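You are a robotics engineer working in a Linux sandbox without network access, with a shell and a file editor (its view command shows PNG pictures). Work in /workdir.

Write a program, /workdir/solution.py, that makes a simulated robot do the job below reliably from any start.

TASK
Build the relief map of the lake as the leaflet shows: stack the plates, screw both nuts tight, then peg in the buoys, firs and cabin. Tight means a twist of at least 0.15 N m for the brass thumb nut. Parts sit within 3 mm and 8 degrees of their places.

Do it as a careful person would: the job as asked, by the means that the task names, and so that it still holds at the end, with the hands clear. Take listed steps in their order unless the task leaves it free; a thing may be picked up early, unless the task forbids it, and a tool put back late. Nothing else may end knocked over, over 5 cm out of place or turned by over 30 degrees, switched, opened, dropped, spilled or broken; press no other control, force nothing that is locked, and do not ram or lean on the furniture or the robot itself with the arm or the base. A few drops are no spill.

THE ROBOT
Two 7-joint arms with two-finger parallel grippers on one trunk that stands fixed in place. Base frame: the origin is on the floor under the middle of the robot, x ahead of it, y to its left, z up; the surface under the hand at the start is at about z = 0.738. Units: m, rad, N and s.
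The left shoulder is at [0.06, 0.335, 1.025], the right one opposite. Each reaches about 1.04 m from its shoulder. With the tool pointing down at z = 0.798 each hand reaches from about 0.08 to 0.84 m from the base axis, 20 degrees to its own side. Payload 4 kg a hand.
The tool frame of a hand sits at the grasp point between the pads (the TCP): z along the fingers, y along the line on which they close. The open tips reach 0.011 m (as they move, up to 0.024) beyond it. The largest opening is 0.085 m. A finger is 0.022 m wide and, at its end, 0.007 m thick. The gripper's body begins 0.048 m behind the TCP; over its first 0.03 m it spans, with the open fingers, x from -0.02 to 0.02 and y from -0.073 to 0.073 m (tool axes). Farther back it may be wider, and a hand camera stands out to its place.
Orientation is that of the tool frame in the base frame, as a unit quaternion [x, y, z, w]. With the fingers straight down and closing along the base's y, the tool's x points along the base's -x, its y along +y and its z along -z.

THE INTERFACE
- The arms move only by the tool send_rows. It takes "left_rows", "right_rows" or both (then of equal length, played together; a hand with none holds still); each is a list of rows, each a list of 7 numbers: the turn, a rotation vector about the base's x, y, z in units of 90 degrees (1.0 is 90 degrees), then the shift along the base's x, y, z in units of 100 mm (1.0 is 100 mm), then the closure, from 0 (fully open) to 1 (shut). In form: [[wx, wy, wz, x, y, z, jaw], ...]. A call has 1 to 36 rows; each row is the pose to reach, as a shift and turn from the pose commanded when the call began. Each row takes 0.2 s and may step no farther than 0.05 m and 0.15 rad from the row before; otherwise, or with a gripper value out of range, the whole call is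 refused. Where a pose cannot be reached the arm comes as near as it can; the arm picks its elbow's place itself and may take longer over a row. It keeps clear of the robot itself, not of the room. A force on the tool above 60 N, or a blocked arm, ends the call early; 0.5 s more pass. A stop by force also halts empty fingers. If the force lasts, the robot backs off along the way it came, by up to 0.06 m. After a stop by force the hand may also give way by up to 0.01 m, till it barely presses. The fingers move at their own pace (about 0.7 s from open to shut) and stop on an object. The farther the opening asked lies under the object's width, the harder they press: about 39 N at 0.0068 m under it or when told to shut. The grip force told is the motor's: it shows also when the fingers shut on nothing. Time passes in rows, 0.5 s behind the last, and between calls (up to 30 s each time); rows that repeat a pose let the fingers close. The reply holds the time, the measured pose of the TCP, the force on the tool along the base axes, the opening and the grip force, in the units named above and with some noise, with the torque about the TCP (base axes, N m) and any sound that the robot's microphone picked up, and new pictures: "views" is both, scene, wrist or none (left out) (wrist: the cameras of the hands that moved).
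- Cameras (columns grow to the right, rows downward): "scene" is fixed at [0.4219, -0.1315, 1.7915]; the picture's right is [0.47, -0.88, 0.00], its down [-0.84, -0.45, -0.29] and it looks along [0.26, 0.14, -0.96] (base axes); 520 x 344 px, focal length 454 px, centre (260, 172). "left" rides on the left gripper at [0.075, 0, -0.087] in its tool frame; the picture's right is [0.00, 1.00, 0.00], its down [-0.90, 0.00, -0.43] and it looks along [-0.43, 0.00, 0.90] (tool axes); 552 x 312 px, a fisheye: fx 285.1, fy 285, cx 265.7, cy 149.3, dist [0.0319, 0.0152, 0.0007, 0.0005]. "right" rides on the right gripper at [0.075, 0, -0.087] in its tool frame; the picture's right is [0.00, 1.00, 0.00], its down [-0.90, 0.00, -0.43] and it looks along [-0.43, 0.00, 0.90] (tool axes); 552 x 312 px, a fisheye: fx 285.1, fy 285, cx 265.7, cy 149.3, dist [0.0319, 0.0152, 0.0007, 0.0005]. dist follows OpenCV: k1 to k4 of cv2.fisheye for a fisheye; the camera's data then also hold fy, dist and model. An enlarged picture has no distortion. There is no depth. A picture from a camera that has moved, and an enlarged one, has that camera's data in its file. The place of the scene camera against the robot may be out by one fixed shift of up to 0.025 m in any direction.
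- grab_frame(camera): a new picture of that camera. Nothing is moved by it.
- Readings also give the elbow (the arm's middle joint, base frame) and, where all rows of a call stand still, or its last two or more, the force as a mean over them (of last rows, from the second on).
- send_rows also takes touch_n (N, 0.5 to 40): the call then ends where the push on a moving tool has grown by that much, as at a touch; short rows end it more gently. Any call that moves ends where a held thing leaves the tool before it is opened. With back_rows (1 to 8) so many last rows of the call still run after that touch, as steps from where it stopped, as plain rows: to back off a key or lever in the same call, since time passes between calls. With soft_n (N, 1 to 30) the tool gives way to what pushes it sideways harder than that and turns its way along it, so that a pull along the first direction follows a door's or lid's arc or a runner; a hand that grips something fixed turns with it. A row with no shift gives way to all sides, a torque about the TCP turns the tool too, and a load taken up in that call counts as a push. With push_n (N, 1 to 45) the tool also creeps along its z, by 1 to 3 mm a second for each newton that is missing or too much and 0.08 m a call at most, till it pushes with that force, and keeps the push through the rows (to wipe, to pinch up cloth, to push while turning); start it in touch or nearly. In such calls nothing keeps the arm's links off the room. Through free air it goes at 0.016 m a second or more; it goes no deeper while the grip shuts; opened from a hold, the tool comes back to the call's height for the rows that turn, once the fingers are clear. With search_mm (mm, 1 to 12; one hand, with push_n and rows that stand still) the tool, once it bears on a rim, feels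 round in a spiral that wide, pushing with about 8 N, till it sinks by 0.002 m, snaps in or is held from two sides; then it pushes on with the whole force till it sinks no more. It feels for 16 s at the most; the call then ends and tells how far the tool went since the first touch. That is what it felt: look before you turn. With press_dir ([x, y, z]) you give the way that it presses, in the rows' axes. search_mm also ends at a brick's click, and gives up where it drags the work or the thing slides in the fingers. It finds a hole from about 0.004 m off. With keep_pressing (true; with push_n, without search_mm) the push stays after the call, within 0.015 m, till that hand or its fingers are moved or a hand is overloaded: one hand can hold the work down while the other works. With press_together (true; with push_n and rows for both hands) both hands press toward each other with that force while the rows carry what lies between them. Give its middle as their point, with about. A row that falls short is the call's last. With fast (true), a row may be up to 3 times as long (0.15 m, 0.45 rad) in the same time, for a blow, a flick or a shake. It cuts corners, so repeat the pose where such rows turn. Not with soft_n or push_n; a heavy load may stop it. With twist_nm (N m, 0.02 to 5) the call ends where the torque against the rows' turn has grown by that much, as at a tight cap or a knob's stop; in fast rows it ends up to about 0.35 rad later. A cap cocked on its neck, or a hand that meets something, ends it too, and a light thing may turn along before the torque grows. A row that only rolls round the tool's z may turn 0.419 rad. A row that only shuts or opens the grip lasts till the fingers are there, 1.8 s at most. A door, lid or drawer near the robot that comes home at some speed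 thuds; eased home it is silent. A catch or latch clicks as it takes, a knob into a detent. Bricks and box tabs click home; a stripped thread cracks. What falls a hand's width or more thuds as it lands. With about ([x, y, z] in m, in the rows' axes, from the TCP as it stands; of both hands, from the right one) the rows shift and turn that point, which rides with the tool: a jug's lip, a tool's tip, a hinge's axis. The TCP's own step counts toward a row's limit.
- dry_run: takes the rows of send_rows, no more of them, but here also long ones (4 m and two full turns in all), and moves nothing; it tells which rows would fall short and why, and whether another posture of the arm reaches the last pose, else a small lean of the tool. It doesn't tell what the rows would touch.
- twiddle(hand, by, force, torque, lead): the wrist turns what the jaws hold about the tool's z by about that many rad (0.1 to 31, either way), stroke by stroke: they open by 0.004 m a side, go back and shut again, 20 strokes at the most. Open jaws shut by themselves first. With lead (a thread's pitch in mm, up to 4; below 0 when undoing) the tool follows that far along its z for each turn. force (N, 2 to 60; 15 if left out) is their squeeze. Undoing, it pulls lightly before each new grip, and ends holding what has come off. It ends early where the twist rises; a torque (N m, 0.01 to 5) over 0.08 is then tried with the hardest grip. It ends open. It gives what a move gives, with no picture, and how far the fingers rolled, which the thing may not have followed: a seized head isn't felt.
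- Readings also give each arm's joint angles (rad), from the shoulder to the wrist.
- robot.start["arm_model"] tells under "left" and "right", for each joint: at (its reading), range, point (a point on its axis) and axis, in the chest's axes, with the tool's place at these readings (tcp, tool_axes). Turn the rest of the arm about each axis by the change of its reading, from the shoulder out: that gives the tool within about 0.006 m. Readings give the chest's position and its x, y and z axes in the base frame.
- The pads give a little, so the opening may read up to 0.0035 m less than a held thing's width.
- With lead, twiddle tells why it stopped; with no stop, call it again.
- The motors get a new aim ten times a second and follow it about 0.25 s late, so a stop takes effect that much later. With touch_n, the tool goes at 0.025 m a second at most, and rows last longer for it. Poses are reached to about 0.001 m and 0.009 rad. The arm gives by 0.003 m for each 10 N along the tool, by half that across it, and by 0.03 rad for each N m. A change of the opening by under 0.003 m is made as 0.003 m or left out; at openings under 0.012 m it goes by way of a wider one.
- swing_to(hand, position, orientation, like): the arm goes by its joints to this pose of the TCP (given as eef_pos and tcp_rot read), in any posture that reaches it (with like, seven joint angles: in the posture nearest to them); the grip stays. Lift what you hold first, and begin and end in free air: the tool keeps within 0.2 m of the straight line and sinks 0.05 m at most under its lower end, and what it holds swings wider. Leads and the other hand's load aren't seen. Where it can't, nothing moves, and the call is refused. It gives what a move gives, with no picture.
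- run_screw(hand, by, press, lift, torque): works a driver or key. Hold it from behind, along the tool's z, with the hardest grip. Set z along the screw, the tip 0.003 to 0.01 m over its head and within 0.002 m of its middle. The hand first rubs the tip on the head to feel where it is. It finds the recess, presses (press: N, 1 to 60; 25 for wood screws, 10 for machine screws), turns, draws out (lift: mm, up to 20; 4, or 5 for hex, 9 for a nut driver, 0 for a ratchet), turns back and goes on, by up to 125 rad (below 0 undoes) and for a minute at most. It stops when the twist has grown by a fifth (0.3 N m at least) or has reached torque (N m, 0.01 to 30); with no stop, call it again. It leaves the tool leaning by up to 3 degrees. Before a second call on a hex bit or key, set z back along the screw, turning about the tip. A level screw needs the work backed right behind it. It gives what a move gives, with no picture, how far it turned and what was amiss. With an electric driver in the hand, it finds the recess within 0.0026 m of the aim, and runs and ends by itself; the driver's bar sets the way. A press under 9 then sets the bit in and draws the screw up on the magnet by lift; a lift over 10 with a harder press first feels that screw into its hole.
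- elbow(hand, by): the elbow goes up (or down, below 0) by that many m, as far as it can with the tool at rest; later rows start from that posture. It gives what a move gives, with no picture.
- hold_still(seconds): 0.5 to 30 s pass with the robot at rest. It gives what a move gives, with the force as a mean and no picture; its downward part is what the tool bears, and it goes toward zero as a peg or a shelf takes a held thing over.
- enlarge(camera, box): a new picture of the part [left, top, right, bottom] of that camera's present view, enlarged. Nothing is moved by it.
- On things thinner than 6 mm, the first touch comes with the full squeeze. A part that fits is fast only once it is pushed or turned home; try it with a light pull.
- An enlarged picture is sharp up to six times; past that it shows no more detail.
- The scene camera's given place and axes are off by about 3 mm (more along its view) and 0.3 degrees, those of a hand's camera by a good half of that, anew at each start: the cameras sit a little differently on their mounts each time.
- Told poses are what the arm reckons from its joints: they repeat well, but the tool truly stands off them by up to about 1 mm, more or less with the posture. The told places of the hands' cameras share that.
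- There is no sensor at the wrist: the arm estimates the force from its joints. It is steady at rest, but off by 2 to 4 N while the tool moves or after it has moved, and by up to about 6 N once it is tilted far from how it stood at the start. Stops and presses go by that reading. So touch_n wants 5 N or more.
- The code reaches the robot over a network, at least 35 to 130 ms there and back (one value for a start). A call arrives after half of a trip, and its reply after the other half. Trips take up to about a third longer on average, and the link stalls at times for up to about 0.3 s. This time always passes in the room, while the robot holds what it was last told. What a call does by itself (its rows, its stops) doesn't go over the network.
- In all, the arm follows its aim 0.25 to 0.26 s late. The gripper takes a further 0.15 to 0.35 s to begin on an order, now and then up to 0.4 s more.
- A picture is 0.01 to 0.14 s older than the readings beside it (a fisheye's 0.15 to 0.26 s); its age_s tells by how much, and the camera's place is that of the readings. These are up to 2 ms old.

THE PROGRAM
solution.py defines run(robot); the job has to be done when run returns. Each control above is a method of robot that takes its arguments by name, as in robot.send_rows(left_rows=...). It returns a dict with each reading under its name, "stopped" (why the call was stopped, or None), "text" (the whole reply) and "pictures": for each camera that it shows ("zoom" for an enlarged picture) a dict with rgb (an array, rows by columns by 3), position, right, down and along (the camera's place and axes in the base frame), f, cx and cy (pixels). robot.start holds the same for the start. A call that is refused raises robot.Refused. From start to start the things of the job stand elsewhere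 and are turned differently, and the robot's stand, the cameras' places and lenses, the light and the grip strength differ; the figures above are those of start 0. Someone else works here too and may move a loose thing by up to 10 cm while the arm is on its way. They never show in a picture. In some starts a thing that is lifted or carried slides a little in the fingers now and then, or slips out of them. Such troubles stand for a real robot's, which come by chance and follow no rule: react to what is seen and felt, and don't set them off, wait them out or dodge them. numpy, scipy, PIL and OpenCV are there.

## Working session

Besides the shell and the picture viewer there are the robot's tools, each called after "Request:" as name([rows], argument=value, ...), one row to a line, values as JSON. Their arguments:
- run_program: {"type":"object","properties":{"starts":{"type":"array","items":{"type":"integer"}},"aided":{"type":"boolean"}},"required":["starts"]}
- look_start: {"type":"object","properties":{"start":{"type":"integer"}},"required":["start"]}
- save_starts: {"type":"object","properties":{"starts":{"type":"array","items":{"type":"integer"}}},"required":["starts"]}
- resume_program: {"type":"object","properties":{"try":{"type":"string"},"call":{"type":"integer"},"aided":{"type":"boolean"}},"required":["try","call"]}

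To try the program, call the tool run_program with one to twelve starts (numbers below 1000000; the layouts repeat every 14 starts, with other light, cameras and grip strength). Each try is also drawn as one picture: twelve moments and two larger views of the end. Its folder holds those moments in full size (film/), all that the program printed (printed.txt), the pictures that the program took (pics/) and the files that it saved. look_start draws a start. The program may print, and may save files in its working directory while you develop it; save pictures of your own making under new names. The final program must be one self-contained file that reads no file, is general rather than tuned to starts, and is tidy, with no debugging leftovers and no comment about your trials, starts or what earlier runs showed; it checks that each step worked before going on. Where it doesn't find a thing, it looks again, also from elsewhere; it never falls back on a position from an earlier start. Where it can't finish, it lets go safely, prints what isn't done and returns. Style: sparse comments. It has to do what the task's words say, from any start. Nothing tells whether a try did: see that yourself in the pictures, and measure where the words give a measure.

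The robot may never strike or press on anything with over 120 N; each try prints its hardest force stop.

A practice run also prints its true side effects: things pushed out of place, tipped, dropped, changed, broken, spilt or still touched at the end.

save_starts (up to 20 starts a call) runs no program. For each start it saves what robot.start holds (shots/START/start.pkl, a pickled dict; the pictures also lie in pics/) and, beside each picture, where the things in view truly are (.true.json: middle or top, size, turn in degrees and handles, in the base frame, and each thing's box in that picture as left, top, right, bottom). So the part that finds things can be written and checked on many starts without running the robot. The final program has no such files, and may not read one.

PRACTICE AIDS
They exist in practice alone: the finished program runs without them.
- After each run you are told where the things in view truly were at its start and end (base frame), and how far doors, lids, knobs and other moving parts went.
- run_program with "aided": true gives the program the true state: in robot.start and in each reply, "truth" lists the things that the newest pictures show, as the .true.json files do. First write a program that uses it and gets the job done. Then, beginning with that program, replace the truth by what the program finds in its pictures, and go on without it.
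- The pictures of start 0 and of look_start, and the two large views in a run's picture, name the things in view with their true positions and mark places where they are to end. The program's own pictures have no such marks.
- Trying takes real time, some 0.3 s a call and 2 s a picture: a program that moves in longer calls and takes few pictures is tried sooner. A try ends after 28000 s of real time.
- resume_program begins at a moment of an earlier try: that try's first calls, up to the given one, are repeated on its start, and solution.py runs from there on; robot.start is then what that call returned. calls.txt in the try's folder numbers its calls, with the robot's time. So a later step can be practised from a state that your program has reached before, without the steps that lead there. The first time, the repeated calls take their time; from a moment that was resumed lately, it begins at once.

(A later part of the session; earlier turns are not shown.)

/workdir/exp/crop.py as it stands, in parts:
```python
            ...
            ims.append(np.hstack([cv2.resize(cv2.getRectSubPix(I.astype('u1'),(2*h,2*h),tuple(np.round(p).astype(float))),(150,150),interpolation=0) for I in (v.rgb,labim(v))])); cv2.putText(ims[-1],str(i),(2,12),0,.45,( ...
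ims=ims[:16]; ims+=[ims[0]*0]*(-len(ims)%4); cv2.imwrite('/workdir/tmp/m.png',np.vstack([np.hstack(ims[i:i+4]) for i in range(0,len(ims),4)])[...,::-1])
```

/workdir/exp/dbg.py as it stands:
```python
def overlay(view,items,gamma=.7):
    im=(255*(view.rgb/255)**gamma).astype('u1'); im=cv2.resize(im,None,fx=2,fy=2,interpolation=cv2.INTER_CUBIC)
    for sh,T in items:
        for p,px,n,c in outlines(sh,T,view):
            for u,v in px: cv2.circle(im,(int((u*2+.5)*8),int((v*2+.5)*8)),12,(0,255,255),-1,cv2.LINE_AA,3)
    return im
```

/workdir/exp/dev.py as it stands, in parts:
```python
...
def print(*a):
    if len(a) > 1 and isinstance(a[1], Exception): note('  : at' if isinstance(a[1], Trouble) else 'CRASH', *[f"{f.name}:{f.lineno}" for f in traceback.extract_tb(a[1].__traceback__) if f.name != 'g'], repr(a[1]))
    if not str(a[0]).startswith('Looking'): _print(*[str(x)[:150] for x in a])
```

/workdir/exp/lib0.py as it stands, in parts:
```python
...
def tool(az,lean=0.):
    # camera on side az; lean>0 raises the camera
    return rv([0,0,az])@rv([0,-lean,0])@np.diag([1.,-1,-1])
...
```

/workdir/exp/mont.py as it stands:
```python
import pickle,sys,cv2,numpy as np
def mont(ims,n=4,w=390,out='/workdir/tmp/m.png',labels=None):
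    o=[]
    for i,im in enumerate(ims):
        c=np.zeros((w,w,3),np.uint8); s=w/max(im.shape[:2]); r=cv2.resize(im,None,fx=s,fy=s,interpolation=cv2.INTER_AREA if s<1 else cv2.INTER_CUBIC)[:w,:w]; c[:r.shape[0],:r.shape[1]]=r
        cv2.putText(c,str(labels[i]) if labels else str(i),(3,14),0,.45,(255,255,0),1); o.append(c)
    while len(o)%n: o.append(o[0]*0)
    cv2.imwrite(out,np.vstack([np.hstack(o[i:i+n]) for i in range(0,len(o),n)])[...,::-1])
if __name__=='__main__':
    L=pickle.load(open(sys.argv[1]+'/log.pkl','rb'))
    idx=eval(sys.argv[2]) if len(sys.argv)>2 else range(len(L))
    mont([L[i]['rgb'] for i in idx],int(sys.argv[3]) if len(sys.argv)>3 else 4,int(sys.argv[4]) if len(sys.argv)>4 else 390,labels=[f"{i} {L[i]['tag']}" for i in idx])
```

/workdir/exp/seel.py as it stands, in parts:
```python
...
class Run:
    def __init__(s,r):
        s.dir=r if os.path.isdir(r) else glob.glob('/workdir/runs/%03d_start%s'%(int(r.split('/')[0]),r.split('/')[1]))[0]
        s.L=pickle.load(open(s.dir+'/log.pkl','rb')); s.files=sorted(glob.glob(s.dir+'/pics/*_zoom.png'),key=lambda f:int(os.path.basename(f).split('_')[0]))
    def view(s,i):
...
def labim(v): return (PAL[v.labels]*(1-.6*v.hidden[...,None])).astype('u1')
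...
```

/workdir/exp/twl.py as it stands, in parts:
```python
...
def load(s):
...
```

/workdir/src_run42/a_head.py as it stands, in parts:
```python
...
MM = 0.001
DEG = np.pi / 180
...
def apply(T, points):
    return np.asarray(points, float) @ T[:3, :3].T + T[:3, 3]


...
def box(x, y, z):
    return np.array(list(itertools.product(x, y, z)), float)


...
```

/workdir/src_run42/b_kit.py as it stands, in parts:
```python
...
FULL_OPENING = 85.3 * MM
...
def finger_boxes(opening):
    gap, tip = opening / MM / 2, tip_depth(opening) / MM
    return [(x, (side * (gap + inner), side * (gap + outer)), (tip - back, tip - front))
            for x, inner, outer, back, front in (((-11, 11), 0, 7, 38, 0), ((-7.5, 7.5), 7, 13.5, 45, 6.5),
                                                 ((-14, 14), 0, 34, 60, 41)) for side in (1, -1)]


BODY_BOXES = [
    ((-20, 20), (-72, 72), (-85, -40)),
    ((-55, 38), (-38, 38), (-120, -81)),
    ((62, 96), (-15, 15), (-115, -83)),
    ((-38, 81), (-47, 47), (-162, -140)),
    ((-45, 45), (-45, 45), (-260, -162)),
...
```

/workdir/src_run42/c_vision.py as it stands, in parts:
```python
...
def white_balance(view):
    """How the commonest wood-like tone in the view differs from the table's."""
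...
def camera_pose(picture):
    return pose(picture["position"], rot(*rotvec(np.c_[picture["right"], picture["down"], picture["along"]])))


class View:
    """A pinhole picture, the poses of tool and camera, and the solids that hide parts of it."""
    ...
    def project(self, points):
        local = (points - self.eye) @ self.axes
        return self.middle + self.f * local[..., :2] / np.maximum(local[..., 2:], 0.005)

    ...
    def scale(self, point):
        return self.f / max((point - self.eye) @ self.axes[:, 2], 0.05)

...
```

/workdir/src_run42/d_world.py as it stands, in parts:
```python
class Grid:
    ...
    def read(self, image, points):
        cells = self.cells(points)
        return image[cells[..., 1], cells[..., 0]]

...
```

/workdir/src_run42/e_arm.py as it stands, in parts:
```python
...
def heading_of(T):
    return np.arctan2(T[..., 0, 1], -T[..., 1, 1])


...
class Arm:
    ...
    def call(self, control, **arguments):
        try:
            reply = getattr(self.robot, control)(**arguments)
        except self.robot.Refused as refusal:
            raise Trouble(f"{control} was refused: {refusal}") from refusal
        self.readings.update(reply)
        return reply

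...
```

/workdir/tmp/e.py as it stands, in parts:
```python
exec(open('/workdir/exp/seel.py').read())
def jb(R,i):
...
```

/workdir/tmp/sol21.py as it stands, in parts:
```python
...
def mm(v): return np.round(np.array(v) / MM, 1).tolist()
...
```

```bash
cd /workdir; ls runs/042_start112 ; ls runs/042_start112/pics | tail -4; cat runs/042_start112/pics/$(ls runs/042_start112/pics | grep json | tail -1); echo; sed -n '/def picture/,$p' src/e_arm.py; sed -n '/^COLOURS/,/def find_edges/p' src/c_vision.py
```

```text
calls.txt
film
film.png
pics
printed.txt
solution.py
991_zoom.json
991_zoom.png
999_zoom.json
999_zoom.png
{"position": [0.6093, 0.1055, 0.9264], "right": [0.713, -0.7012, -0.0022], "down": [-0.6322, -0.6442, 0.4306], "along": [-0.3033, -0.3056, -0.9025], "f": 957.8, "cx": 455.9, "cy": 300.2, "age_s": 0.206}
    def picture(self, left, right, row):
        """An enlarged square picture; its sides and middle row are given as tangents."""
        lens = self.lens
        matrix = np.array([[lens["f"], 0, lens["cx"]], [0, lens["fy"], lens["cy"]], [0, 0, 1]])
        ends = cv2.fisheye.distortPoints(np.array([[[left, row], [right, row]]]), matrix, np.array(lens["dist"]))[0]
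        height, width = lens["rgb"].shape[:2]
        middle = np.clip(ends[:, 1].mean(), 5, height - 5)
        frame = [np.clip(ends[0, 0], 0, width - 40), middle - 4, np.clip(ends[1, 0], 40, width), middle + 4]
        return self.call("enlarge", camera=self.side, box=[float(edge) for edge in frame])["pictures"]["zoom"]

    def view(self, picture):
        tool = camera_pose(picture) @ inverse(self.told_mount)
        hand = [apply(tool, box(*sides) * MM) for sides in finger_boxes(self.opening) + BODY_BOXES[:1]]
        return View(picture, tool, self.mount, self.balance, hand)

    def look(self, point, radius):
        x, y, depth = apply(inverse(self.pose @ self.mount), point)
        depth = max(depth, 0.08)
        left, right = np.clip([(x - radius) / depth, (x + radius) / depth], -1, 1)
        return self.view(self.picture(left, right, np.clip(y / depth, -0.6, 0.6)))

    def calibrate(self):
        """Takes the white balance from the table, and the camera's true place from the open fingers."""
        picture = self.picture(-0.65, 0.65, 0.3)
        self.balance = white_balance(self.view(picture))
        tool = camera_pose(picture) @ inverse(self.told_mount)
        shape = Shape([(points, DARK + ("patch",)) for points in pads(FULL_OPENING)])
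        hand = [apply(tool, box(*sides) * MM) for sides in finger_boxes(FULL_OPENING)[2:] + BODY_BOXES[:1]]
        fits = []
        for depth in (-6 * MM, 0, 6 * MM):
            mount = self.told_mount @ pose(depth * UP)
            for reach in (5 * MM, 4 * MM, 1.5 * MM):
                seen, quality = fit(shape, tool, [View(picture, tool, mount, self.balance, hand)], reach,
                                    [4 * MM] * 3 + [0.05 * DEG] * 3)
                mount = inverse(seen) @ tool @ mount
            fits.append((quality, mount))
        quality, self.mount = max(fits, key=lambda result: result[0])
        return quality
COLOURS = [
    ("wood", (0.27, -0.49, 4.80), (0.05, 0.07, 0.40)),
    ("purple", (0.13, 0.26, 4.15), (0.06, 0.10, 0.40)),
    ("blue", (-0.20, 0.17, 4.55), (0.07, 0.08, 0.40)),
    ("teal", (-0.28, -0.13, 4.85), (0.07, 0.07, 0.35)),
    ("green", (-0.07, -0.55, 4.75), (0.055, 0.08, 0.30)),
    ("green", (-0.055, -0.48, 4.10), (0.035, 0.06, 0.22)),
    ("fir", (-0.26, -0.47, 3.65), (0.11, 0.14, 0.38)),
    ("red", (1.08, -0.40, 3.70), (0.17, 0.22, 0.50)),
    ("white", (0.12, -0.22, 4.95), (0.05, 0.07, 0.28)),
    ("yellow", (0.27, -1.35, 4.70), (0.08, 0.19, 0.35)),
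    ("brass", (0.26, -0.85, 5.05), (0.06, 0.09, 0.30)),
    ("knurl", (0.52, -1.15, 4.25), (0.10, 0.22, 0.35)),
    ("walnut", (0.34, -0.27, 4.10), (0.09, 0.08, 0.35)),
    ("brown", (0.45, -0.55, 3.55), (0.14, 0.16, 0.35)),
    ("patch", (0.03, 0.08, 3.95), (0.05, 0.07, 0.30)),
    ("grey", (0.11, -0.18, 3.65), (0.08, 0.13, 0.42)),
]
COLOUR_NAMES = [name for name, _, _ in COLOURS]


def tone_of(rgb):
    log = np.log(rgb + 6)
    return np.stack([log[..., 0] - log[..., 1], log[..., 2] - log[..., 1], log[..., 1]], -1)


def sharpened(image):
    """Gives each pixel on a blurred edge the value of the nearer side."""
    steepness = np.sqrt(sum(np.square(slope).sum(-1) for slope in np.gradient(image, axis=(0, 1))))
    uphill = np.array(np.gradient(cv2.GaussianBlur(steepness, (0, 0), 1)))
    rows, columns = np.indices(steepness.shape, np.float32) - 2.2 * uphill / (np.linalg.norm(uphill, axis=0) + 0.1)
    return cv2.remap(image, columns, rows, cv2.INTER_LINEAR, borderMode=cv2.BORDER_REPLICATE)


def white_balance(view):
    """How the commonest wood-like tone in the view differs from the table's."""
    tones = tone_of(cv2.blur(view.rgb, (7, 7)))[view.hidden == 0][::17] - TABLE_TONE
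    balance = np.zeros(3)
    for width in (3, 2, 1, 1, 1):
        weights = np.exp(-np.square((tones - balance) / np.array([0.08, 0.12, 0.3]) / width).sum(1))
        balance = np.average(tones, 0, weights + 1e-12)
    return balance


def camera_pose(picture):
    return pose(picture["position"], rot(*rotvec(np.c_[picture["right"], picture["down"], picture["along"]])))


class View:
    """A pinhole picture, the poses of tool and camera, and the solids that hide parts of it."""

    def __init__(self, picture, tool, mount, balance, hand):
        camera = tool @ mount
        self.tool = tool
        self.rgb = picture["rgb"].astype(np.float32)
        self.f = picture["f"]
        self.middle = np.array([picture["cx"], picture["cy"]]) - 0.5
        self.size = np.array(self.rgb.shape[1::-1])
        self.eye, self.axes = camera[:3, 3], camera[:3, :3]
        self.balance, self.hand = balance, hand

    def behind(self, solids):
        view = copy.copy(self)
        view.hidden = self.hidden | cv2.dilate(self.draw(solids), np.ones((7, 7), np.uint8))
        view.labels = self.labels
        return view

    def project(self, points):
        local = (points - self.eye) @ self.axes
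        return self.middle + self.f * local[..., :2] / np.maximum(local[..., 2:], 0.005)

    def on_plane(self, pixel, z):
        ray = self.axes @ np.r_[(pixel - self.middle) / self.f, 1]
        return self.eye + ray * (z - self.eye[2]) / ray[2]

    def scale(self, point):
        return self.f / max((point - self.eye) @ self.axes[:, 2], 0.05)

    def draw(self, solids, corner=(0, 0), size=None):
        width, height = self.size if size is None else size
        image = np.zeros((height, width), np.uint8)
        for solid in solids:
            pixels = np.clip(self.project(solid) - corner, -3e4, 3e4)
            cv2.fillConvexPoly(image, cv2.convexHull(np.int32(pixels * 8)), 1, shift=3)
        return image

    @cached_property
    def hidden(self):
        margin = 2 * int(self.f * 0.003) + 5
        return cv2.dilate(self.draw(self.hand), np.ones((margin, margin), np.uint8))

    def shows(self, pixels, border=4):
        inside = np.all((pixels > border) & (pixels < self.size - 1 - border), -1)
        column, row = np.moveaxis(np.clip(pixels + 0.5, 0, self.size - 1).astype(int), -1, 0)
        return inside & (self.hidden[row, column] == 0)

    @cached_property
    def labels(self):
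        tone = tone_of(sharpened(cv2.GaussianBlur(self.rgb, (0, 0), 0.9))) - self.balance.astype(np.float32)
        costs = [np.square((tone - np.float32(mean)) / np.float32(spread)).sum(-1) + 2 * np.log(spread).sum()
                 for _, mean, spread in COLOURS]
        labels = np.uint8(np.argmin(costs, 0))
        wood, green, yellow, brass, knurl = map(COLOUR_NAMES.index, ("wood", "green", "yellow", "brass", "knurl"))
        # Highlights on brass lose their colour, and those on yellow paint look like brass.
        count, glares = cv2.connectedComponents(np.uint8((tone[..., 2] > 5.1) & np.isin(labels, (wood, green))))
        rims = np.int32(cv2.dilate(np.float32(glares), np.ones((5, 5))))[glares == 0]
        votes = np.bincount(rims, np.isin(labels, (yellow, brass, knurl))[glares == 0] - 0.4, count)
        labels[(glares > 0) & (votes[glares] > 0)] = brass
        labels[(labels == brass) & (cv2.blur(np.float32(labels == yellow), (13, 13)) > 0.2)] = yellow
        return labels

    def mask(self, colours):
        return cv2.LUT(self.labels, np.resize(np.float32([name in colours for name in COLOUR_NAMES]), 256))

    def find_edges(self, pixels, normals, colours, span):
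```

```bash
cd /workdir && cat > exp/fin.py <<'E'
"""views of a final-build run (no log): Fin('42/112'); .views(idx), .surveys (lists of picture indices), .call[idx]"""
exec(open('/workdir/exp/seel.py').read())
import json
MOUNT=camera_pose(dict(position=[.075,0,-.087],right=[0,1,0],down=[-.9026,0,-.4305],along=[-.4305,0,.9026]))
class Fin:
    def __init__(s,r):
        s.dir='/workdir/runs/%03d_start%s'%(int(r.split('/')[0]),r.split('/')[1])
        s.files=sorted(glob.glob(s.dir+'/pics/*_zoom.png'),key=lambda f:int(os.path.basename(f).split('_')[0]))
        s.P=[json.load(open(f[:-3]+'json')) for f in s.files]; s.tool=[camera_pose(P)@inverse(MOUNT) for P in s.P]
        s.call=[int(l.split()[0]) for l in open(s.dir+'/calls.txt') if l.split()[-1]=='enlarge']
        hi=[i for i,T in enumerate(s.tool) if abs(T[2,3]-1.07)<.004 and s.P[i]['f']<700]
        cal=[i for i in hi if s.P[i]['f']<480][:2]; s.bal={True:np.zeros(3),False:np.zeros(3)}
        for i in cal: s.bal[bool(s.tool[i][1,3]>0)]=white_balance(s.view(i))
        hi=[i for i in hi if i not in cal]; s.surveys=[]
        for k in range(0,len(hi),12):
            g=hi[k:k+12]
            if abs(abs(s.tool[g[0]][1,3])-.27)<.02: s.surveys.append(g)
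            else: s.surveys[-1]=s.surveys[-1]+g
    def view(s,i,left=None,opening=FULL_OPENING):
        P=dict(s.P[i],rgb=cv2.imread(s.files[i])[...,::-1]); tool=s.tool[i]
        hand=[apply(tool,box(*sides)*MM) for sides in finger_boxes(opening)+BODY_BOXES[:1]]
        return View(P,tool,MOUNT,s.bal[bool(tool[1,3]>0) if left is None else left],hand)
def crops(items,R=.03,n=4,w=150):
    ims=[]
    for name,v,P in items:
        p=v.project(P); h=int(v.scale(P)*R)
        if np.all((p>0)&(p<552)):
            ims.append(np.hstack([cv2.resize(cv2.getRectSubPix(I.astype('u1'),(2*h,2*h),tuple(np.round(p).astype(float))),(w,w),interpolation=0) for I in (v.rgb,labim(v))])); cv2.putText(ims[-1],str(name),(2,12),0,.45,(255,255,0))
    ims+=[ims[0]*0]*(-len(ims)%n); cv2.imwrite('/workdir/tmp/m.png',np.vstack([np.hstack(ims[i:i+n]) for i in range(0,len(ims),n)])[...,::-1])
E
cat > tmp/k.py <<'E'
exec(open('/workdir/exp/fin.py').read())
it=[]
for r,P in (('42/112',[.421,-.08,.754]),('42/114',[.36,-.073,.76])):
    F=Fin(r); print(len(F.files),len(F.call),[(F.call[g[0]],len(g)) for g in F.surveys])
    it+=[(i,F.view(i),np.array(P)) for i in F.surveys[-1]]
crops(it)
E
python3 tmp/k.py
```

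```text
759 759 [(6, 12), (147, 12), (1022, 12), (1073, 12), (1122, 12), (1220, 12), (1429, 12), (1522, 36), (1608, 36), (1694, 36), (1780, 36), (1866, 36), (1952, 36), (2038, 36), (2124, 36), (2210, 36), (2296, 36), (2382, 36), (2468, 36)]
672 672 [(6, 12), (694, 12), (1483, 36), (1569, 36), (1655, 36), (1741, 36), (1827, 36), (1913, 36), (1999, 36), (2085, 36), (2171, 36), (2257, 36), (2343, 36), (2429, 36)]
```

View /workdir/tmp/m.png

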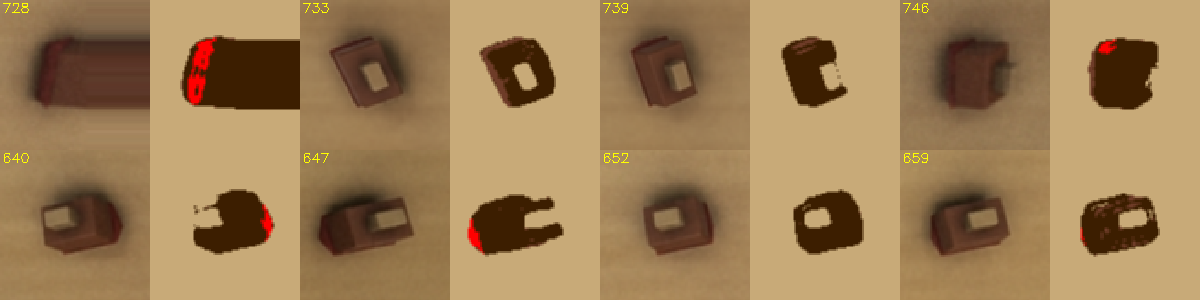

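```bash
cd /workdir && sed -n '/    def follow/,/    def roll/p;/def route/,/def picture/p' src/e_arm.py; grep -A3 '^GRIP_BANDS' src/b_kit.py; grep -c "does not go in\|does not sit" runs/040*/printed.txt runs/041*/printed.txt runs/026*/printed.txt | grep -v ':0'; grep -l "holds it back" runs/0[2-4]*/printed.txt; ./n.sh 41/99 2 2620 2634 | cut -c1-210
```

```text
    def follow(self, path, **options):
        """Sends the poses as rows; gives why the move ended early, or None."""
        while path:
            leg = self.half_turn(path[:36])
            reply = self.call("send_rows", **self.rows(leg), **options)
            if reply["stopped"] or "out of reach" in reply["text"] or not close_to(self.pose, leg[-1], 0.015, 8 * DEG):
                self.aim = self.pose
                return reply["stopped"] or "out of reach"
            self.aim, path = leg[-1], path[len(leg):]
        return None

    def glide(self, path, **options):
        """A move through free air, which has to end at its last pose."""
        stopped = self.follow(path + path[-1:] * 3, **options)
        if stopped or not close_to(self.pose, self.aim, 3 * MM, 1.5 * DEG):
            self.aim = self.pose
            raise Trouble(f"the {self.side} hand did not arrive: {stopped or 'something holds it back'}")
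        # The readings scatter round the commanded pose.
        self.aim = between(self.aim, self.pose, 0.2)

    def move(self, goal, step=0.04, **options):
        self.glide(line(self.aim, goal, step), **options)

    def press(self, goal, step, force):
        """A slow move that may end at a touch; gives how far above the goal it ended."""
        self.follow(line(self.aim, goal, step) + [goal], touch_n=force)
        return self.pose[2, 3] - goal[2, 3]

    def check_free(self):
        if self.readings["stopped"]:
            raise Trouble(f"the {self.side} arm was stopped: {self.readings['stopped']}")

    def lift(self, height):
        """Goes up as far as the arm allows."""
        goal = self.drawn_in(shifted(self.aim, height * UP))
        self.follow(line(self.aim, goal, 0.02) + [goal])
        self.check_free()

    def roll(self, angle, torque):
    def route(self, goal):
        """Poses that lead over to the goal, turning the way that the wrist allows."""
        ends = np.array([self.aim, goal])
        points = np.c_[wrist_of(ends)[:, :2], ends[:, 2, 3]]
        swings = np.arctan2(points[:, 1] - self.shoulder[1], points[:, 0] - self.shoulder[0])
        headings = swings + wrap(heading_of(ends) - swings)
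        leans = [rot(z=-heading) @ T[:3, :3] for heading, T in zip(headings, ends)]
        lean, turn, shift = rotvec(leans[1] @ leans[0].T), headings[1] - headings[0], points[1] - points[0]
        angle = np.hypot(np.linalg.norm(lean), turn)
        sweep = HAND_LENGTH * (np.linalg.norm(lean) + abs(turn) * np.linalg.norm(ends[:, :2, 2], axis=1).max())
        path = []
        for share in eased(max((np.linalg.norm(shift) + sweep) / 0.04, angle / 0.12)):
            R = rot(z=headings[0] + share * turn) @ rot(*lean * share) @ leans[0]
            path.append(pose(points[0] + share * shift + HAND_LENGTH * R[:, 2] * [1, 1, 0], R))
        return path

    def picture(self, left, right, row):
GRIP_BANDS = {**{name: (7, 20, {0: 12}) for name in BUOYS}, "fir": (7, 15, {0: 16}),
              "cabin": (7, 20, {0: 16, 90: 22}), "nut": (0.5, 12.5, {0: 21})}


runs/042_start119/printed.txt
runs/042_start121/printed.txt
#2621 . l rows8 t 4923.7 [695.4,132.5,859.2] F [-1.4,-1.8,-2.3] T [0.4,-0.26,0.19] w 7.6 26.9 
#2621 . JOINTS [0.8,1.2,1.1,1.0,-0.6,1.3,-1.1] [0.4,0.2,1.1,0.0,-1.0,0.1,0.5]
#2622 : fit 2200 fit_board green [710,711] q0.97 d[1.6,0.4,-1.1] r[-0.0,0.0,-0.1]
#2622 : fit 2201 fit_board purple [710,711] q0.96 d[0.3,-0.3,-0.0] r[0.0,-0.0,-0.0]
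#2623 : fit 2202 fit_near_hand white [712] q0.39 d[1.2,1.3,-0.4] r[0.6,-0.4,-0.0]
#2623 : fit 2203 fit_near_hand white [712] q0.83 d[3.0,4.9,-0.4] r[7.3,-4.6,-0.1]
#2625 . l rows9 t 4927.0 [722.3,116.6,859.7] F [-1.5,-0.6,-2.0] T [-0.1,-0.16,0.1] w 7.6 26.5 
#2625 . JOINTS [0.7,1.2,1.0,0.7,-0.7,1.5,-1.1] [0.2,0.1,1.0,0.0,-0.9,0.1,0.3]
#2626 . l rows16 {'touch_n': 12} t 4930.7 [722.7,116.6,817.0] F [-2.2,-1.0,2.8] T [0.27,-0.11,0.25] w 7.6 26.5 
#2626 . JOINTS [0.7,1.2,1.0,0.7,-0.7,1.4,-1.1] [0.3,0.1,1.0,0.0,-0.9,0.1,0.4]
#2626 TROUBLE the left hand did not arrive: something holds it back
#2626 : at run:2164 peg:2304 peg:2022 put:1953 enter:2295 enter:1906 hover:1896 move:1069 glide:1064 Trouble('the left hand did not arrive: something holds it back')
#2626 RECOVER
#2627 . l rows7 t 4932.9 [722.2,116.4,865.2] F [-1.0,-1.6,-2.8] T [0.29,-0.19,-0.03] w 7.6 26.7 
#2627 . JOINTS [0.6,1.2,1.0,0.7,-0.7,1.5,-1.1] [0.2,0.1,1.0,0.0,-0.9,0.1,0.3]
#2629 . l rows20 t 4937.5 [558.2,7.0,864.7] F [-0.7,-1.7,0.0] T [0.21,-0.05,0.29] w 7.6 27.1 
#2629 TROUBLE the left hand did not arrive: something holds it back
#2629 : at run:2157 recover:2140 lay_down:1935 travel:1637 glide:1064 Trouble('the left hand did not arrive: something holds it back')
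#2629 RECOVER
#2631 . l rows7 t 4939.8 [558.6,7.0,850.9] F [-1.6,-1.7,-0.4] T [0.26,-0.04,0.34] w 7.6 26.9 
#2632 . l rows7 {'touch_n': 12} t 4941.8 [558.9,6.7,849.0] F [-1.7,-1.5,-0.5] T [0.2,-0.02,0.38] w 7.6 26.8 
#2633 . l rows36 {'touch_n': 6} t 4949.5 [558.7,6.7,814.8] F [-2.0,-1.9,0.1] T [0.23,-0.2,0.48] w 7.6 26.8 
#2634 . l rows30 {'touch_n': 6} t 4955.5 [558.8,6.3,795.1] F [0.1,-1.6,-1.3] T [0.2,-0.09,0.3] w 7.6 26.3 stopped in row 27 (left hand): the force on the tool changed by as much as was asked; the commanded pose
#2634 . TEXT {"left joints allow a turn about the tool's z of": [3.84,-3.84],'stopped in row 27 (left hand)': "the force on the tool changed by as much as was asked; the commanded pose now lies on the row's lin
#2634 press 0.0010 6 = 0.0071 0s
```

```bash
cd /workdir && cat > tmp/k.py <<'E'
exec(open('/workdir/exp/fin.py').read())
def hl(T): return f"{mm(T[:3,3])} h{heading_of(T)/DEG:.0f} l{np.arctan2(T[2,0],-T[2,2])/DEG:.0f}"
for r in ('42/123','42/119','42/121'):
    F=Fin(r); print(r,[(F.call[g[0]],g[0],len(g)) for g in F.surveys][:7])
    for g in F.surveys[1:(4 if r=='42/123' else 2)]:
        for i in range(g[0]-4,g[0]): print('  ',i,F.call[i],hl(F.tool[i]))
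        print()
F=Fin('42/123'); ids=[i for g in F.surveys[2:4] for i in range(g[0]-6,g[0])]
ims=[cv2.putText(cv2.resize(cv2.imread(F.files[i]),(200,200)),str(i),(2,12),0,.45,(0,255,255)) for i in ids]
cv2.imwrite('tmp/m.png',np.vstack([np.hstack(ims[:6]),np.hstack(ims[6:])]))
E
python3 tmp/k.py
```

```text
42/123 [(6, 1, 12), (86, 27, 12), (562, 116, 12), (626, 131, 36), (712, 167, 36), (798, 203, 36), (884, 239, 36)]
   23 66 [717.5, 20.6, 819.7] h-90 l5
   24 69 [665.6, 315.9, 806.6] h-100 l5
   25 72 [724.5, 305.2, 806.5] h-100 l5
   26 77 [695.7, 311.0, 755.1] h-100 l5

   112 536 [690.6, 140.6, 853.7] h-14 l0
   113 545 [746.6, -517.5, 819.4] h15 l30
   114 548 [731.2, -459.4, 809.6] h15 l30
   115 553 [740.9, -488.8, 760.2] h16 l30

   127 585 [449.1, 270.1, 1071.2] h-0 l-5
   128 590 [679.0, -394.4, 809.7] h-18 l60
   129 593 [696.9, -337.6, 808.7] h-18 l60
   130 598 [688.1, -367.5, 754.3] h-17 l62

42/119 [(6, 1, 24), (114, 38, 12), (234, 74, 12), (474, 142, 12), (541, 165, 12), (1250, 247, 12), (1526, 321, 12)]
   34 91 [682.4, 64.7, 824.8] h-87 l5
   35 94 [736.8, 69.1, 822.4] h-87 l5
   36 97 [688.9, 323.0, 809.7] h-87 l5
   37 100 [748.3, 326.7, 809.9] h-87 l5

42/121 [(6, 1, 12), (86, 26, 12), (1208, 249, 12)]
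   22 63 [661.2, 91.1, 831.8] h-90 l0
   23 66 [720.4, 91.2, 830.3] h-90 l-0
   24 69 [676.2, 377.2, 825.3] h-88 l0
   25 72 [736.0, 379.8, 818.5] h-87 l0
```

View /workdir/tmp/m.png

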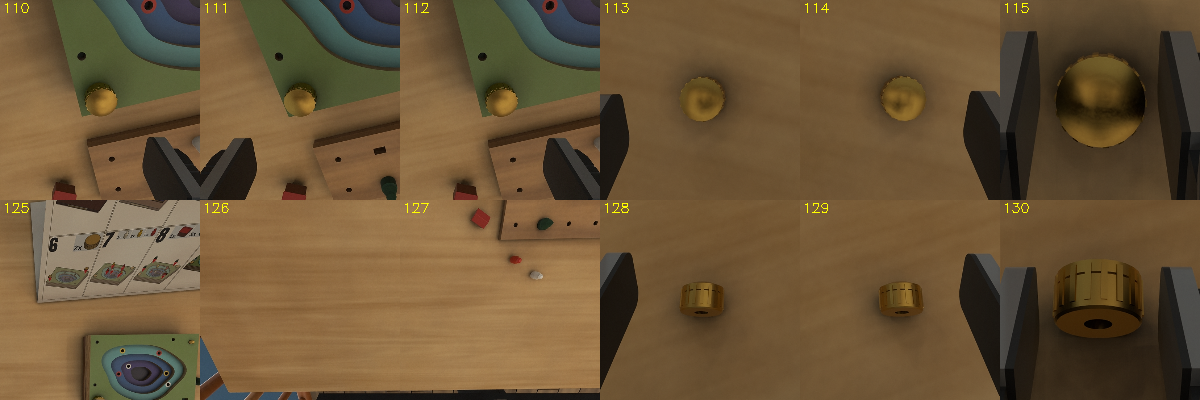

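```bash
cd /workdir && sed -n '552,562p;597,626p' runs/042_start123/calls.txt | awk '{printf "%s:%s:%s ",$1,$2,$NF}'; echo; echo; sed -n '71,87p' runs/042_start121/calls.txt | awk '{printf "%s:%s:%s ",$1,$2,$NF}'; echo; sed -n '99,115p' runs/042_start119/calls.txt | awk '{printf "%s:%s:%s ",$1,$2,$NF}'; echo; sed -n '/    def roll/,/    def route/p' src/e_arm.py; grep -h -B1 "TROUBLE UNWIND" runs/040*/notes.txt | grep -c UNWIND; cat build.py
```

```text
552:1079.1:send_rows 553:1079.2:enlarge 554:1080.7:send_rows 555:1082.9:send_rows 556:1083.0:dry_run 557:1085.0:send_rows 558:1085.9:send_rows 559:1087.3:send_rows 560:1087.5:dry_run 561:1091.4:send_rows 562:1091.5:enlarge 597:1141.0:send_rows 598:1141.1:enlarge 599:1142.8:send_rows 600:1145.0:send_rows 601:1145.1:dry_run 602:1151.4:send_rows 603:1153.8:send_rows 604:1155.9:elbow 605:1160.9:send_rows 606:1161.8:elbow 607:1165.7:send_rows 608:1166.6:send_rows 609:1168.0:send_rows 610:1168.1:dry_run 611:1172.5:send_rows 612:1175.0:send_rows 613:1176.7:elbow 614:1181.6:send_rows 615:1182.5:elbow 616:1187.4:send_rows 617:1188.3:elbow 618:1193.2:send_rows 619:1194.1:elbow 620:1199.0:send_rows 621:1199.9:elbow 622:1204.9:send_rows 623:1205.7:elbow 624:1207.9:send_rows 625:1210.2:send_rows 626:1210.3:enlarge 

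71:114.0:send_rows 72:114.2:enlarge 73:116.3:send_rows 74:116.4:dry_run 75:118.4:send_rows 76:122.6:send_rows 77:124.2:send_rows 78:126.3:send_rows 79:127.3:send_rows 80:127.5:dry_run 81:131.9:send_rows 82:132.9:send_rows 83:133.9:send_rows 84:134.1:dry_run 85:136.1:send_rows 86:136.2:enlarge 87:136.3:enlarge 
99:151.1:send_rows 100:151.2:enlarge 101:153.2:send_rows 102:153.3:dry_run 103:155.2:send_rows 104:159.3:send_rows 105:160.9:send_rows 106:162.9:send_rows 107:163.8:send_rows 108:164.0:dry_run 109:168.3:send_rows 110:169.2:send_rows 111:170.2:send_rows 112:170.3:dry_run 113:172.3:send_rows 114:172.3:enlarge 115:172.4:enlarge 
    def roll(self, angle, torque):
        """Rolls what is between the open fingers clockwise; tells whether it withstood the torque."""
        stopped = self.call("twiddle", hand=self.side, by=angle, force=60, torque=torque)["stopped"]
        self.aim = self.pose
        return "torque asked" in (stopped or "")

    def swing(self, goal):
        self.call("swing_to", hand=self.side, position=goal[:3, 3].tolist(), like=self.postures(goal[None])[0].tolist(),
                  orientation=Rotation.from_matrix(goal[:3, :3]).as_quat().tolist())
        self.aim = self.pose
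        self.check_free()
        self.move(goal)

    def wrist_turn(self, angles):
        twist, flex, roll = angles
        return rot(z=self.sign * twist) @ rot(y=-flex) @ rot(z=self.sign * roll)

    def unwind(self, goal):
        """Heads for a pose by the wrist's joints, so as to get there in the usual posture."""
        wanted = self.postures(goal[None])[0, 4:]
        for _ in range(14):
            self.call("elbow", hand=self.side, by=0.3)
            self.aim, angles = self.pose, self.joints[4:]
            wrist, change = wrist_of(self.aim), wanted - angles
            shift = np.clip(wrist_of(goal) - wrist, -0.12, 0.12)
            if abs(change).max() < 0.6 and abs(shift).max() < 0.1:
                return self.move(goal)
            if abs(change[0]) > 0.6:
                change[1] = 0.5 * np.sign(angles[1]) - angles[1]
            forearm = self.aim[:3, :3] @ self.wrist_turn(angles).T
            path = []
            for share in eased(18):
                T = pose(wrist + share * shift, forearm @ self.wrist_turn(angles + share * np.clip(change, -1, 1)))
                path.append(T @ pose(HAND_LENGTH * UP))
                path[-1][2, 3] = max(path[-1][2, 3], min(self.aim[2, 3] + 0.3 * share, goal[2, 3]))
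            self.follow(path)
            self.check_free()
        raise Trouble(f"the {self.side} wrist does not come round")

    def set_opening(self, opening, wait=True):
        self.jaw = max(1 - opening / FULL_OPENING, 0.0)
        if wait:
            self.follow([self.aim] * 2)

    def route(self, goal):
0
"""python3 build.py final | dev [extra.py] | resume RUN/START STATE [extra.py defining go(job)]"""
import sys,os,pickle,base64
parts=[open(f'src/{n}').read() for n in sorted(os.listdir('src')) if n.endswith('.py')]
if sys.argv[1]!='final': parts.append(open('exp/dev.py').read())
if sys.argv[1]=='dev': parts+=[open(p).read() for p in sys.argv[2:]]
if sys.argv[1]=='resume':
    r,s=sys.argv[2].split('/'); c,blob=pickle.load(open('runs/%03d_start%s/log.pkl'%(int(r),s),'rb'))['states'][int(sys.argv[3])]
    print('try %03d_start%s'%(int(r),s),'call',c)
    parts.append(open(sys.argv[4]).read() if len(sys.argv)>4 else 'def go(job): job.run()')
    parts.append(f'''@logged
def run(robot):
    st=robot.hold_still(seconds=.5); st['pictures']={{h:robot.grab_frame(camera=h)['pictures'][h] for h in ('left','right')}}
    robot.start.update(st); LOG['calls']={c}+3
    job=Job(robot); restore(job,__import__('base64').b64decode({base64.b64encode(blob)!r})); go(job)''')
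open('solution.py','w').write('\n\n\n'.join(p.strip('\n') for p in parts)+'\n')
compile(open('solution.py').read(),'solution.py','exec')
```

```bash
cd /workdir && cat > tmp/l.py <<'E'
import glob,re
for d in sorted(glob.glob('runs/04[01]_*')):
    L=open(d+'/notes.txt').read().split('\n')
    for i,l in enumerate(L):
        if 'UNWIND' in l:
            rows=[x for x in L[max(0,i-14):i] if ' rows' in x][-2:]; J=[x for x in L[i-4:i] if 'JOINTS' in x]
            take=[x for x in L[:i] if ' TAKE ' in x][-1]
            w=re.search(r' w ([\d.]+) ([\d.]+)',rows[-1]); loaded=float(w.group(2))>5
            print(d[6:],l.split()[0],'LOAD' if loaded else '    ',rows[-1].split()[2],re.search(r'\[.*?\]',rows[-1]).group(0).replace(' ',''),(J[-1].split('JOINTS')[1].replace(', ',',') if J else ''),re.sub(r'.*TAKE ','',take).replace(', ',',')[:85] if loaded else '')
E
python3 tmp/l.py; grep -n "JOINTS" -B2 -A2 exp/dev.py | cut -c1-240; sed -n '/def can_follow/,/def follow/p' src/e_arm.py
```

```text
40_start86 #341 LOAD r [690.1,167.2,963.7]  [0.3,1.1,-1.2,0.9,-1.9,-1.0,2.8] [-0.4,0.2,-1.2,-0.0,-1.8,-1.7,2.5] nut@[453,-310,741] [right c1.5 g0.6 w21 h45 l35 -> base [669,188] h45 l35]
40_start86 #683      l [470.2,459.7,1130.1]  [-1.0,0.6,-1.4,1.2,0.6,1.8,-0.2] [-0.7,0.3,-1.4,-0.0,0.6,0.2,-0.5] 
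40_start88 #514      l [775.4,110.4,965.8]  [0.6,1.0,0.8,0.8,2.4,-1.2,-3.0] [0.3,0.1,0.8,0.0,2.4,-2.4,-2.8] 
40_start90 #351      l [648.9,181.8,966.0]  [0.7,1.0,1.2,1.0,2.3,-1.6,-2.7] [0.4,0.2,1.2,0.0,2.3,-3.1,-2.7] 
40_start90 #526      l [469.8,459.8,1130.0]  [-1.0,0.6,-1.4,1.2,0.6,1.8,-0.2] [-0.7,0.3,-1.4,-0.0,0.6,0.2,-0.5] 
40_start92 #192      r [641.5,25.4,944.4]  
40_start92 #214 LOAD r [609.2,-201.0,941.3]  blue@[558,-206,748] [right c1.6 g0.7 w41 h-99 l5 -> base [671,24] h87 l5]
40_start93 #542      l [469.9,459.9,1129.9]  [-1.0,0.6,-1.4,1.2,0.6,1.8,-0.2] [-0.7,0.3,-1.4,-0.0,0.6,0.2,-0.5] 
40_start94 #1193 LOAD r [559.6,-161.2,939.1]  [-0.1,0.4,-0.1,2.2,-1.8,0.6,2.4] [-0.1,0.0,-0.1,-0.0,-3.1,1.1,3.1] cabin@[348,-470,754]tilt85 [right c1.1 g0.2 w16 h-41 l-35 -> table [560,-160] h45 l50
40_start94 #1215      r [593.1,-169.1,933.0]  [0.7,0.7,0.8,1.4,2.5,-1.2,-2.2] [0.4,0.1,0.8,0.0,2.6,-2.3,-2.7] 
41_start100 #340 LOAD r [691.3,170.8,964.0]  [0.3,1.1,-1.1,0.9,-2.0,-1.0,2.8] [-0.4,0.2,-1.1,-0.0,-1.9,-1.7,2.6] nut@[454,-309,740] [right c1.6 g0.6 w21 h43 l35 -> base [670,191] h45 l35]
41_start100 #659      l [469.4,460.1,1130.5]  [-1.0,0.6,-1.5,1.2,0.6,1.8,-0.3] [-0.7,0.4,-1.5,-0.0,0.6,0.2,-0.6] 
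41_start100 #1568 LOAD r [559.8,-78.0,934.4]  [0.1,0.6,0.0,2.1,-1.9,0.9,2.7] [0.0,-0.0,0.0,0.0,-3.1,1.7,3.1] fir@[399,-466,748]tilt90 [right c4.3 g1.3 w16 h-28 l-30 -> table [560,-78] h60 l60]
41_start100 #1596      r [470.1,-460.1,1129.7]  [0.2,0.3,0.8,1.3,2.9,-1.6,-2.6] [0.5,0.1,0.8,0.0,2.9,-3.2,-2.9] 
41_start101 #1027      l [559.7,270.3,1170.1]  [0.8,0.5,1.4,1.1,2.5,-1.7,-2.8] [0.7,0.2,1.4,0.0,2.5,-3.3,-2.7] 
41_start101 #1352      r [559.7,-270.0,1170.0]  [-0.5,0.7,-1.6,1.0,-2.2,-1.9,2.4] [-0.6,0.4,-1.6,-0.0,-2.2,-3.4,2.6] 
41_start101 #1454 LOAD l [797.2,92.0,964.5]  [-0.1,1.1,-1.3,0.9,-1.8,-1.2,2.6] [-0.4,0.3,-1.3,-0.0,-1.8,-2.0,2.6] fir@[420,29,744] [left c1.8 g0.9 w16 h-30 l30 -> green [807,121] h-20 l30]
41_start104 #270      l [646.4,180.6,969.9]  [0.7,1.0,1.3,1.0,2.2,-1.7,-2.7] [0.4,0.2,1.3,0.0,2.2,-3.1,-2.7] 
41_start104 #721 LOAD l [727.4,182.0,955.1]  [-0.1,0.8,-0.2,1.2,2.7,-0.9,-1.9] [-0.1,0.0,-0.2,-0.0,3.3,-1.8,-3.2] red@[529,78,755] [left c1.2 g0.6 w12 h-30 l35 -> blue [702,167] h-59 l35]
41_start104 #1458      r [450.0,-270.6,1169.9]  [0.9,0.5,1.4,1.2,-0.5,1.9,0.3] [0.8,0.2,1.4,0.0,-0.4,0.1,0.5] 
41_start106 #710      l [470.1,459.3,1129.7]  [-1.0,0.7,-1.5,1.2,0.7,1.8,-0.3] [-0.7,0.4,-1.5,-0.0,0.7,0.2,-0.6] 
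41_start106 #904      r [559.6,-270.2,1170.0]  [-0.4,0.5,-1.0,1.0,-2.6,-1.7,2.7] [-0.5,0.2,-1.0,-0.0,-2.6,-3.2,2.8] 
41_start108 #560      l [470.0,459.9,1130.1]  [-1.0,0.6,-1.4,1.2,0.6,1.8,-0.2] [-0.7,0.3,-1.4,-0.0,0.6,0.2,-0.5] 
41_start111 #683      l [470.0,459.4,1130.2]  [-1.0,0.6,-1.5,1.2,0.6,1.8,-0.3] [-0.7,0.3,-1.5,-0.0,0.6,0.2,-0.5] 
41_start98 #526      l [469.5,459.5,1130.4]  [-1.0,0.7,-1.5,1.2,0.7,1.8,-0.3] [-0.7,0.4,-1.5,-0.0,0.7,0.2,-0.6] 
41_start99 #351      r [469.5,-459.3,1130.3]  [-1.0,0.6,-1.5,1.2,-2.5,-1.8,2.9] [-0.7,0.4,-1.5,-0.0,-2.5,-3.4,2.6] 
41_start99 #1743      r [701.1,98.2,954.4]  [0.5,1.3,-1.5,0.8,-1.1,-1.6,1.7] [-0.3,0.3,-1.5,0.0,-1.8,-2.8,3.0] 
41_start99 #1779      r [559.9,-269.5,1170.4]  [0.8,0.5,1.4,1.1,2.5,-1.7,-2.8] [0.7,0.2,1.4,0.0,2.5,-3.3,-2.7] 
24-             mm(self.pose[:3, 3]), 'F', r.get(h + '_wrist_force'), 'T', r.get(h + '_ft_torque'), 'w', round(self.opening / MM, 1), r.get(h + '_grasp_force'), r['stopped'] or '')
25-        dj = self.joints - self.postures(self.pose[None])[0]
26:        if abs(dj).max() > .9 or control == 'swing_to': note('  . JOINTS', self.joints.round(1).tolist(), dj.round(1).tolist())
27-        snd = {a: b for a, b in r.items() if 'sound' in a or 'heard' in a or 'thud' in str(b)[:200]}
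28-        if snd: note('SOUND', str(snd)[:150])
    def can_follow(self, path):
        samples = self.half_turn(path)[::-1 - len(path) // 36][::-1]
        return "fall short" not in self.call("dry_run", **self.rows(samples))["text"]

    def follow(self, path, **options):
```

```bash
cd /workdir && grep -h "TROUBLE.*\(does not go in\|does not sit\|holds it\)" runs/040*/notes.txt runs/041*/notes.txt runs/026*/notes.txt | cut -c1-100; cat > solution.py <<'E'
import cv2, numpy as np
def run(robot):
    print(robot.start["text"][:700])
    print(robot.hold_still(seconds=1)["text"][:330])
    a = robot.grab_frame(camera="left")["pictures"]["left"]["rgb"]
    b = robot.grab_frame(camera="scene")["pictures"]["scene"]["rgb"]
    cv2.imwrite("both.png", np.hstack([a, b[:312]])[..., ::-1])
E
```

```text
#1054 TROUBLE the fir does not go in
#1556 TROUBLE the right hand did not arrive: something holds it back
#1346 TROUBLE the red buoy does not sit in its hole
#2518 TROUBLE the white buoy does not sit in its hole
#2626 TROUBLE the left hand did not arrive: something holds it back
#2629 TROUBLE the left hand did not arrive: something holds it back
```

Request:
resume_program(try="042_start121", call=76)

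```text
start 121: the program ran to its end; ended at 124 s after 3 calls; force stops 0; side effects: relief purple is still touched; picture: runs/043_start121/film.png
truly, at the start (base frame, m): purple contour plate middle [0.75, 0.392, 0.748], turned -88.0 degrees; blue contour plate middle [0.568, -0.187, 0.748], turned -103.0 degrees; teal contour plate middle [0.479, 0.311, 0.748], turned -169.0 degrees; green contour plate middle [0.76, -0.122, 0.748], turned -88.0 degrees; red buoy peg middle [0.577, -0.138, 0.77], turned -105.0 degrees; red buoy peg middle [0.634, 0.049, 0.762], turned 172.0 degrees; yellow buoy peg middle [0.445, 0.149, 0.762], turned -25.0 degrees; yellow buoy peg middle [0.695, 0.297, 0.77], turned 14.0 degrees; white buoy peg middle [0.609, -0.187, 0.77], turned -79.0 degrees; white buoy peg middle [0.519, 0.378, 0.77], turned 157.0 degrees; little fir middle [0.538, 0.307, 0.772], turned 120.0 degrees; little fir middle [0.498, 0.175, 0.764], turned 20.0 degrees; little fir middle [0.753, -0.086, 0.764], turned 46.0 degrees; little cabin middle [0.56, -0.038, 0.758], turned 174.0 degrees; brass thumb nut middle [0.814, -0.258, 0.751], turned 122.0 degrees; brass thumb nut middle [0.506, -0.348, 0.751], turned -33.0 degrees
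truly, at the end (base frame, m): purple contour plate middle [0.68, 0.321, 0.748], turned -87.0 degrees; blue contour plate middle [0.568, -0.187, 0.748], turned -103.0 degrees; teal contour plate middle [0.479, 0.311, 0.748], turned -169.0 degrees; green contour plate middle [0.76, -0.122, 0.748], turned -88.0 degrees; red buoy peg middle [0.577, -0.138, 0.77], turned -105.0 degrees; red buoy peg middle [0.634, 0.049, 0.762], turned 172.0 degrees; yellow buoy peg middle [0.445, 0.149, 0.762], turned -25.0 degrees; yellow buoy peg middle [0.549, 0.061, 0.768], turned -16.0 degrees; white buoy peg middle [0.609, -0.187, 0.77], turned -79.0 degrees; white buoy peg middle [0.519, 0.378, 0.77], turned 157.0 degrees; little fir middle [0.538, 0.307, 0.772], turned 120.0 degrees; little fir middle [0.498, 0.175, 0.764], turned 20.0 degrees; little fir middle [0.753, -0.086, 0.764], turned 46.0 degrees; little cabin middle [0.56, -0.038, 0.758], turned 174.0 degrees; brass thumb nut middle [0.814, -0.258, 0.751], turned 122.0 degrees; brass thumb nut middle [0.506, -0.348, 0.751], turned -33.0 degrees
time: 122.6
left_eef_pos: [0.707, 0.379, 0.7711]
left_tcp_rot: [0.723, -0.691, 0.0, -0.001]
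left_wrist_force: [-1.1, -1.4, 8.4]
left_mean force: [-1.17, -1.36, 8.1]
left_ft_torque: [0.19, 0.13, -0.06]
left_gripper_width: 0.0607
left_grasp_force: 1.2
left_joint angles: [-0.188, 1.096, -0.284, 0.97, 0.284, 1.108, 1.452]
left_elbow: [0.426, 0.4051, 1.2191]
right_eef_pos: [0.4693, -0.4604, 1.0298]
right_tcp_rot: [1.0, -0.001, 0.002, -0.001]
right_wrist_force: [-1.2, 0.3, -0.2]
right_mean force: [-1.17, 0.37, -0.24]
right_ft_torque: [0.03, -0.03, -0.23]
right_gripper_width: 0.0851
right_grasp_force: 0.0
right_joint angles: [-0.215, 0.304, 0.133, 1.548, -0.044, 1.29, 0.351]
right_elbow: [0.183, -0
time: 124.2
left_eef_pos: [0.707, 0.379, 0.7711]
left_tcp_rot: [0.723, -0.691, 0.0, -0.001]
left_wrist_force: [-1.3, -1.5, 8.1]
left_mean force: [-1.23, -1.36, 8.25]
left_ft_torque: [0.2, 0.11, -0.06]
left_gripper_width: 0.0607
left_grasp_force: 1.8
left_joint angles: [-0.188, 1.096, -0.284, 0.97, 0.284, 1.108, 1.452]
left_elbow
```

```bash
cd /workdir && cp tmp/solution_run42.py solution.py; grep -l "TROUBLE the fir does not go in" runs/0[24]*/notes.txt; cat > tmp/k.py <<'E'
exec(open('/workdir/exp/fin.py').read())
def hl(T): return f"{np.int32(mm(T[:3,3])).tolist()} h{heading_of(T)/DEG:.0f} l{np.arctan2(T[2,0],-T[2,2])/DEG:.0f}".replace(', ',',')
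rows=[]
for r,k in (('42/113',-2),('42/115',-3),('42/115',-2),('42/116',-2),('42/122',-3),('42/122',-2)):
    F=Fin(r); g=F.surveys[k][0]; print(r,F.call[g],' | '.join(f"{i} {hl(F.tool[i])}" for i in range(g-8,g)))
    rows.append(np.hstack([cv2.putText(cv2.resize(cv2.imread(F.files[i]),(150,150),interpolation=3),str(i),(2,12),0,.45,(0,255,255)) for i in range(g-8,g)]))
cv2.imwrite('tmp/m.png',np.vstack(rows))
E
python3 tmp/k.py
```

```text
runs/040_start90/notes.txt
42/113 1084 195 [634,-35,780] h-31 l15 | 196 [782,172,866] h-3 l15 | 197 [786,232,867] h-3 l15 | 198 [785,232,866] h-3 l15 | 199 [784,202,827] h-3 l14 | 200 [784,202,819] h-3 l14 | 201 [782,173,865] h-3 l15 | 202 [786,233,865] h-3 l15
42/115 1068 200 [812,119,832] h-18 l17 | 201 [812,119,832] h-18 l17 | 202 [811,116,831] h-18 l17 | 203 [812,116,831] h-18 l18 | 204 [808,119,832] h-18 l20 | 205 [808,118,832] h-18 l20 | 206 [812,117,832] h-18 l25 | 207 [811,117,831] h-18 l26
42/115 1132 222 [479,0,784] h-74 l20 | 223 [802,89,871] h-19 l20 | 224 [822,146,870] h-19 l20 | 225 [822,146,870] h-19 l20 | 226 [810,118,832] h-19 l20 | 227 [811,119,823] h-19 l20 | 228 [801,90,870] h-19 l20 | 229 [820,147,870] h-19 l20
42/116 1127 216 [593,121,781] h-15 l15 | 217 [799,148,861] h34 l15 | 218 [775,194,862] h34 l15 | 219 [775,194,862] h34 l15 | 220 [792,169,823] h34 l14 | 221 [792,169,813] h34 l15 | 222 [804,146,860] h34 l16 | 223 [775,193,861] h34 l16
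42/122 1342 265 [804,-19,830] h28 l18 | 266 [804,-18,830] h27 l19 | 267 [805,-20,831] h27 l19 | 268 [805,-20,829] h28 l18 | 269 [802,-21,829] h28 l18 | 270 [803,-20,829] h28 l18 | 271 [807,-19,829] h28 l18 | 272 [806,-19,829] h28 l19
42/122 1442 297 [477,0,785] h-75 l20 | 298 [797,90,873] h-19 l20 | 299 [816,146,873] h-19 l20 | 300 [816,146,873] h-19 l20 | 301 [805,118,832] h-19 l19 | 302 [805,118,823] h-18 l20 | 303 [795,89,871] h-18 l20 | 304 [814,146,870] h-18 l20
```

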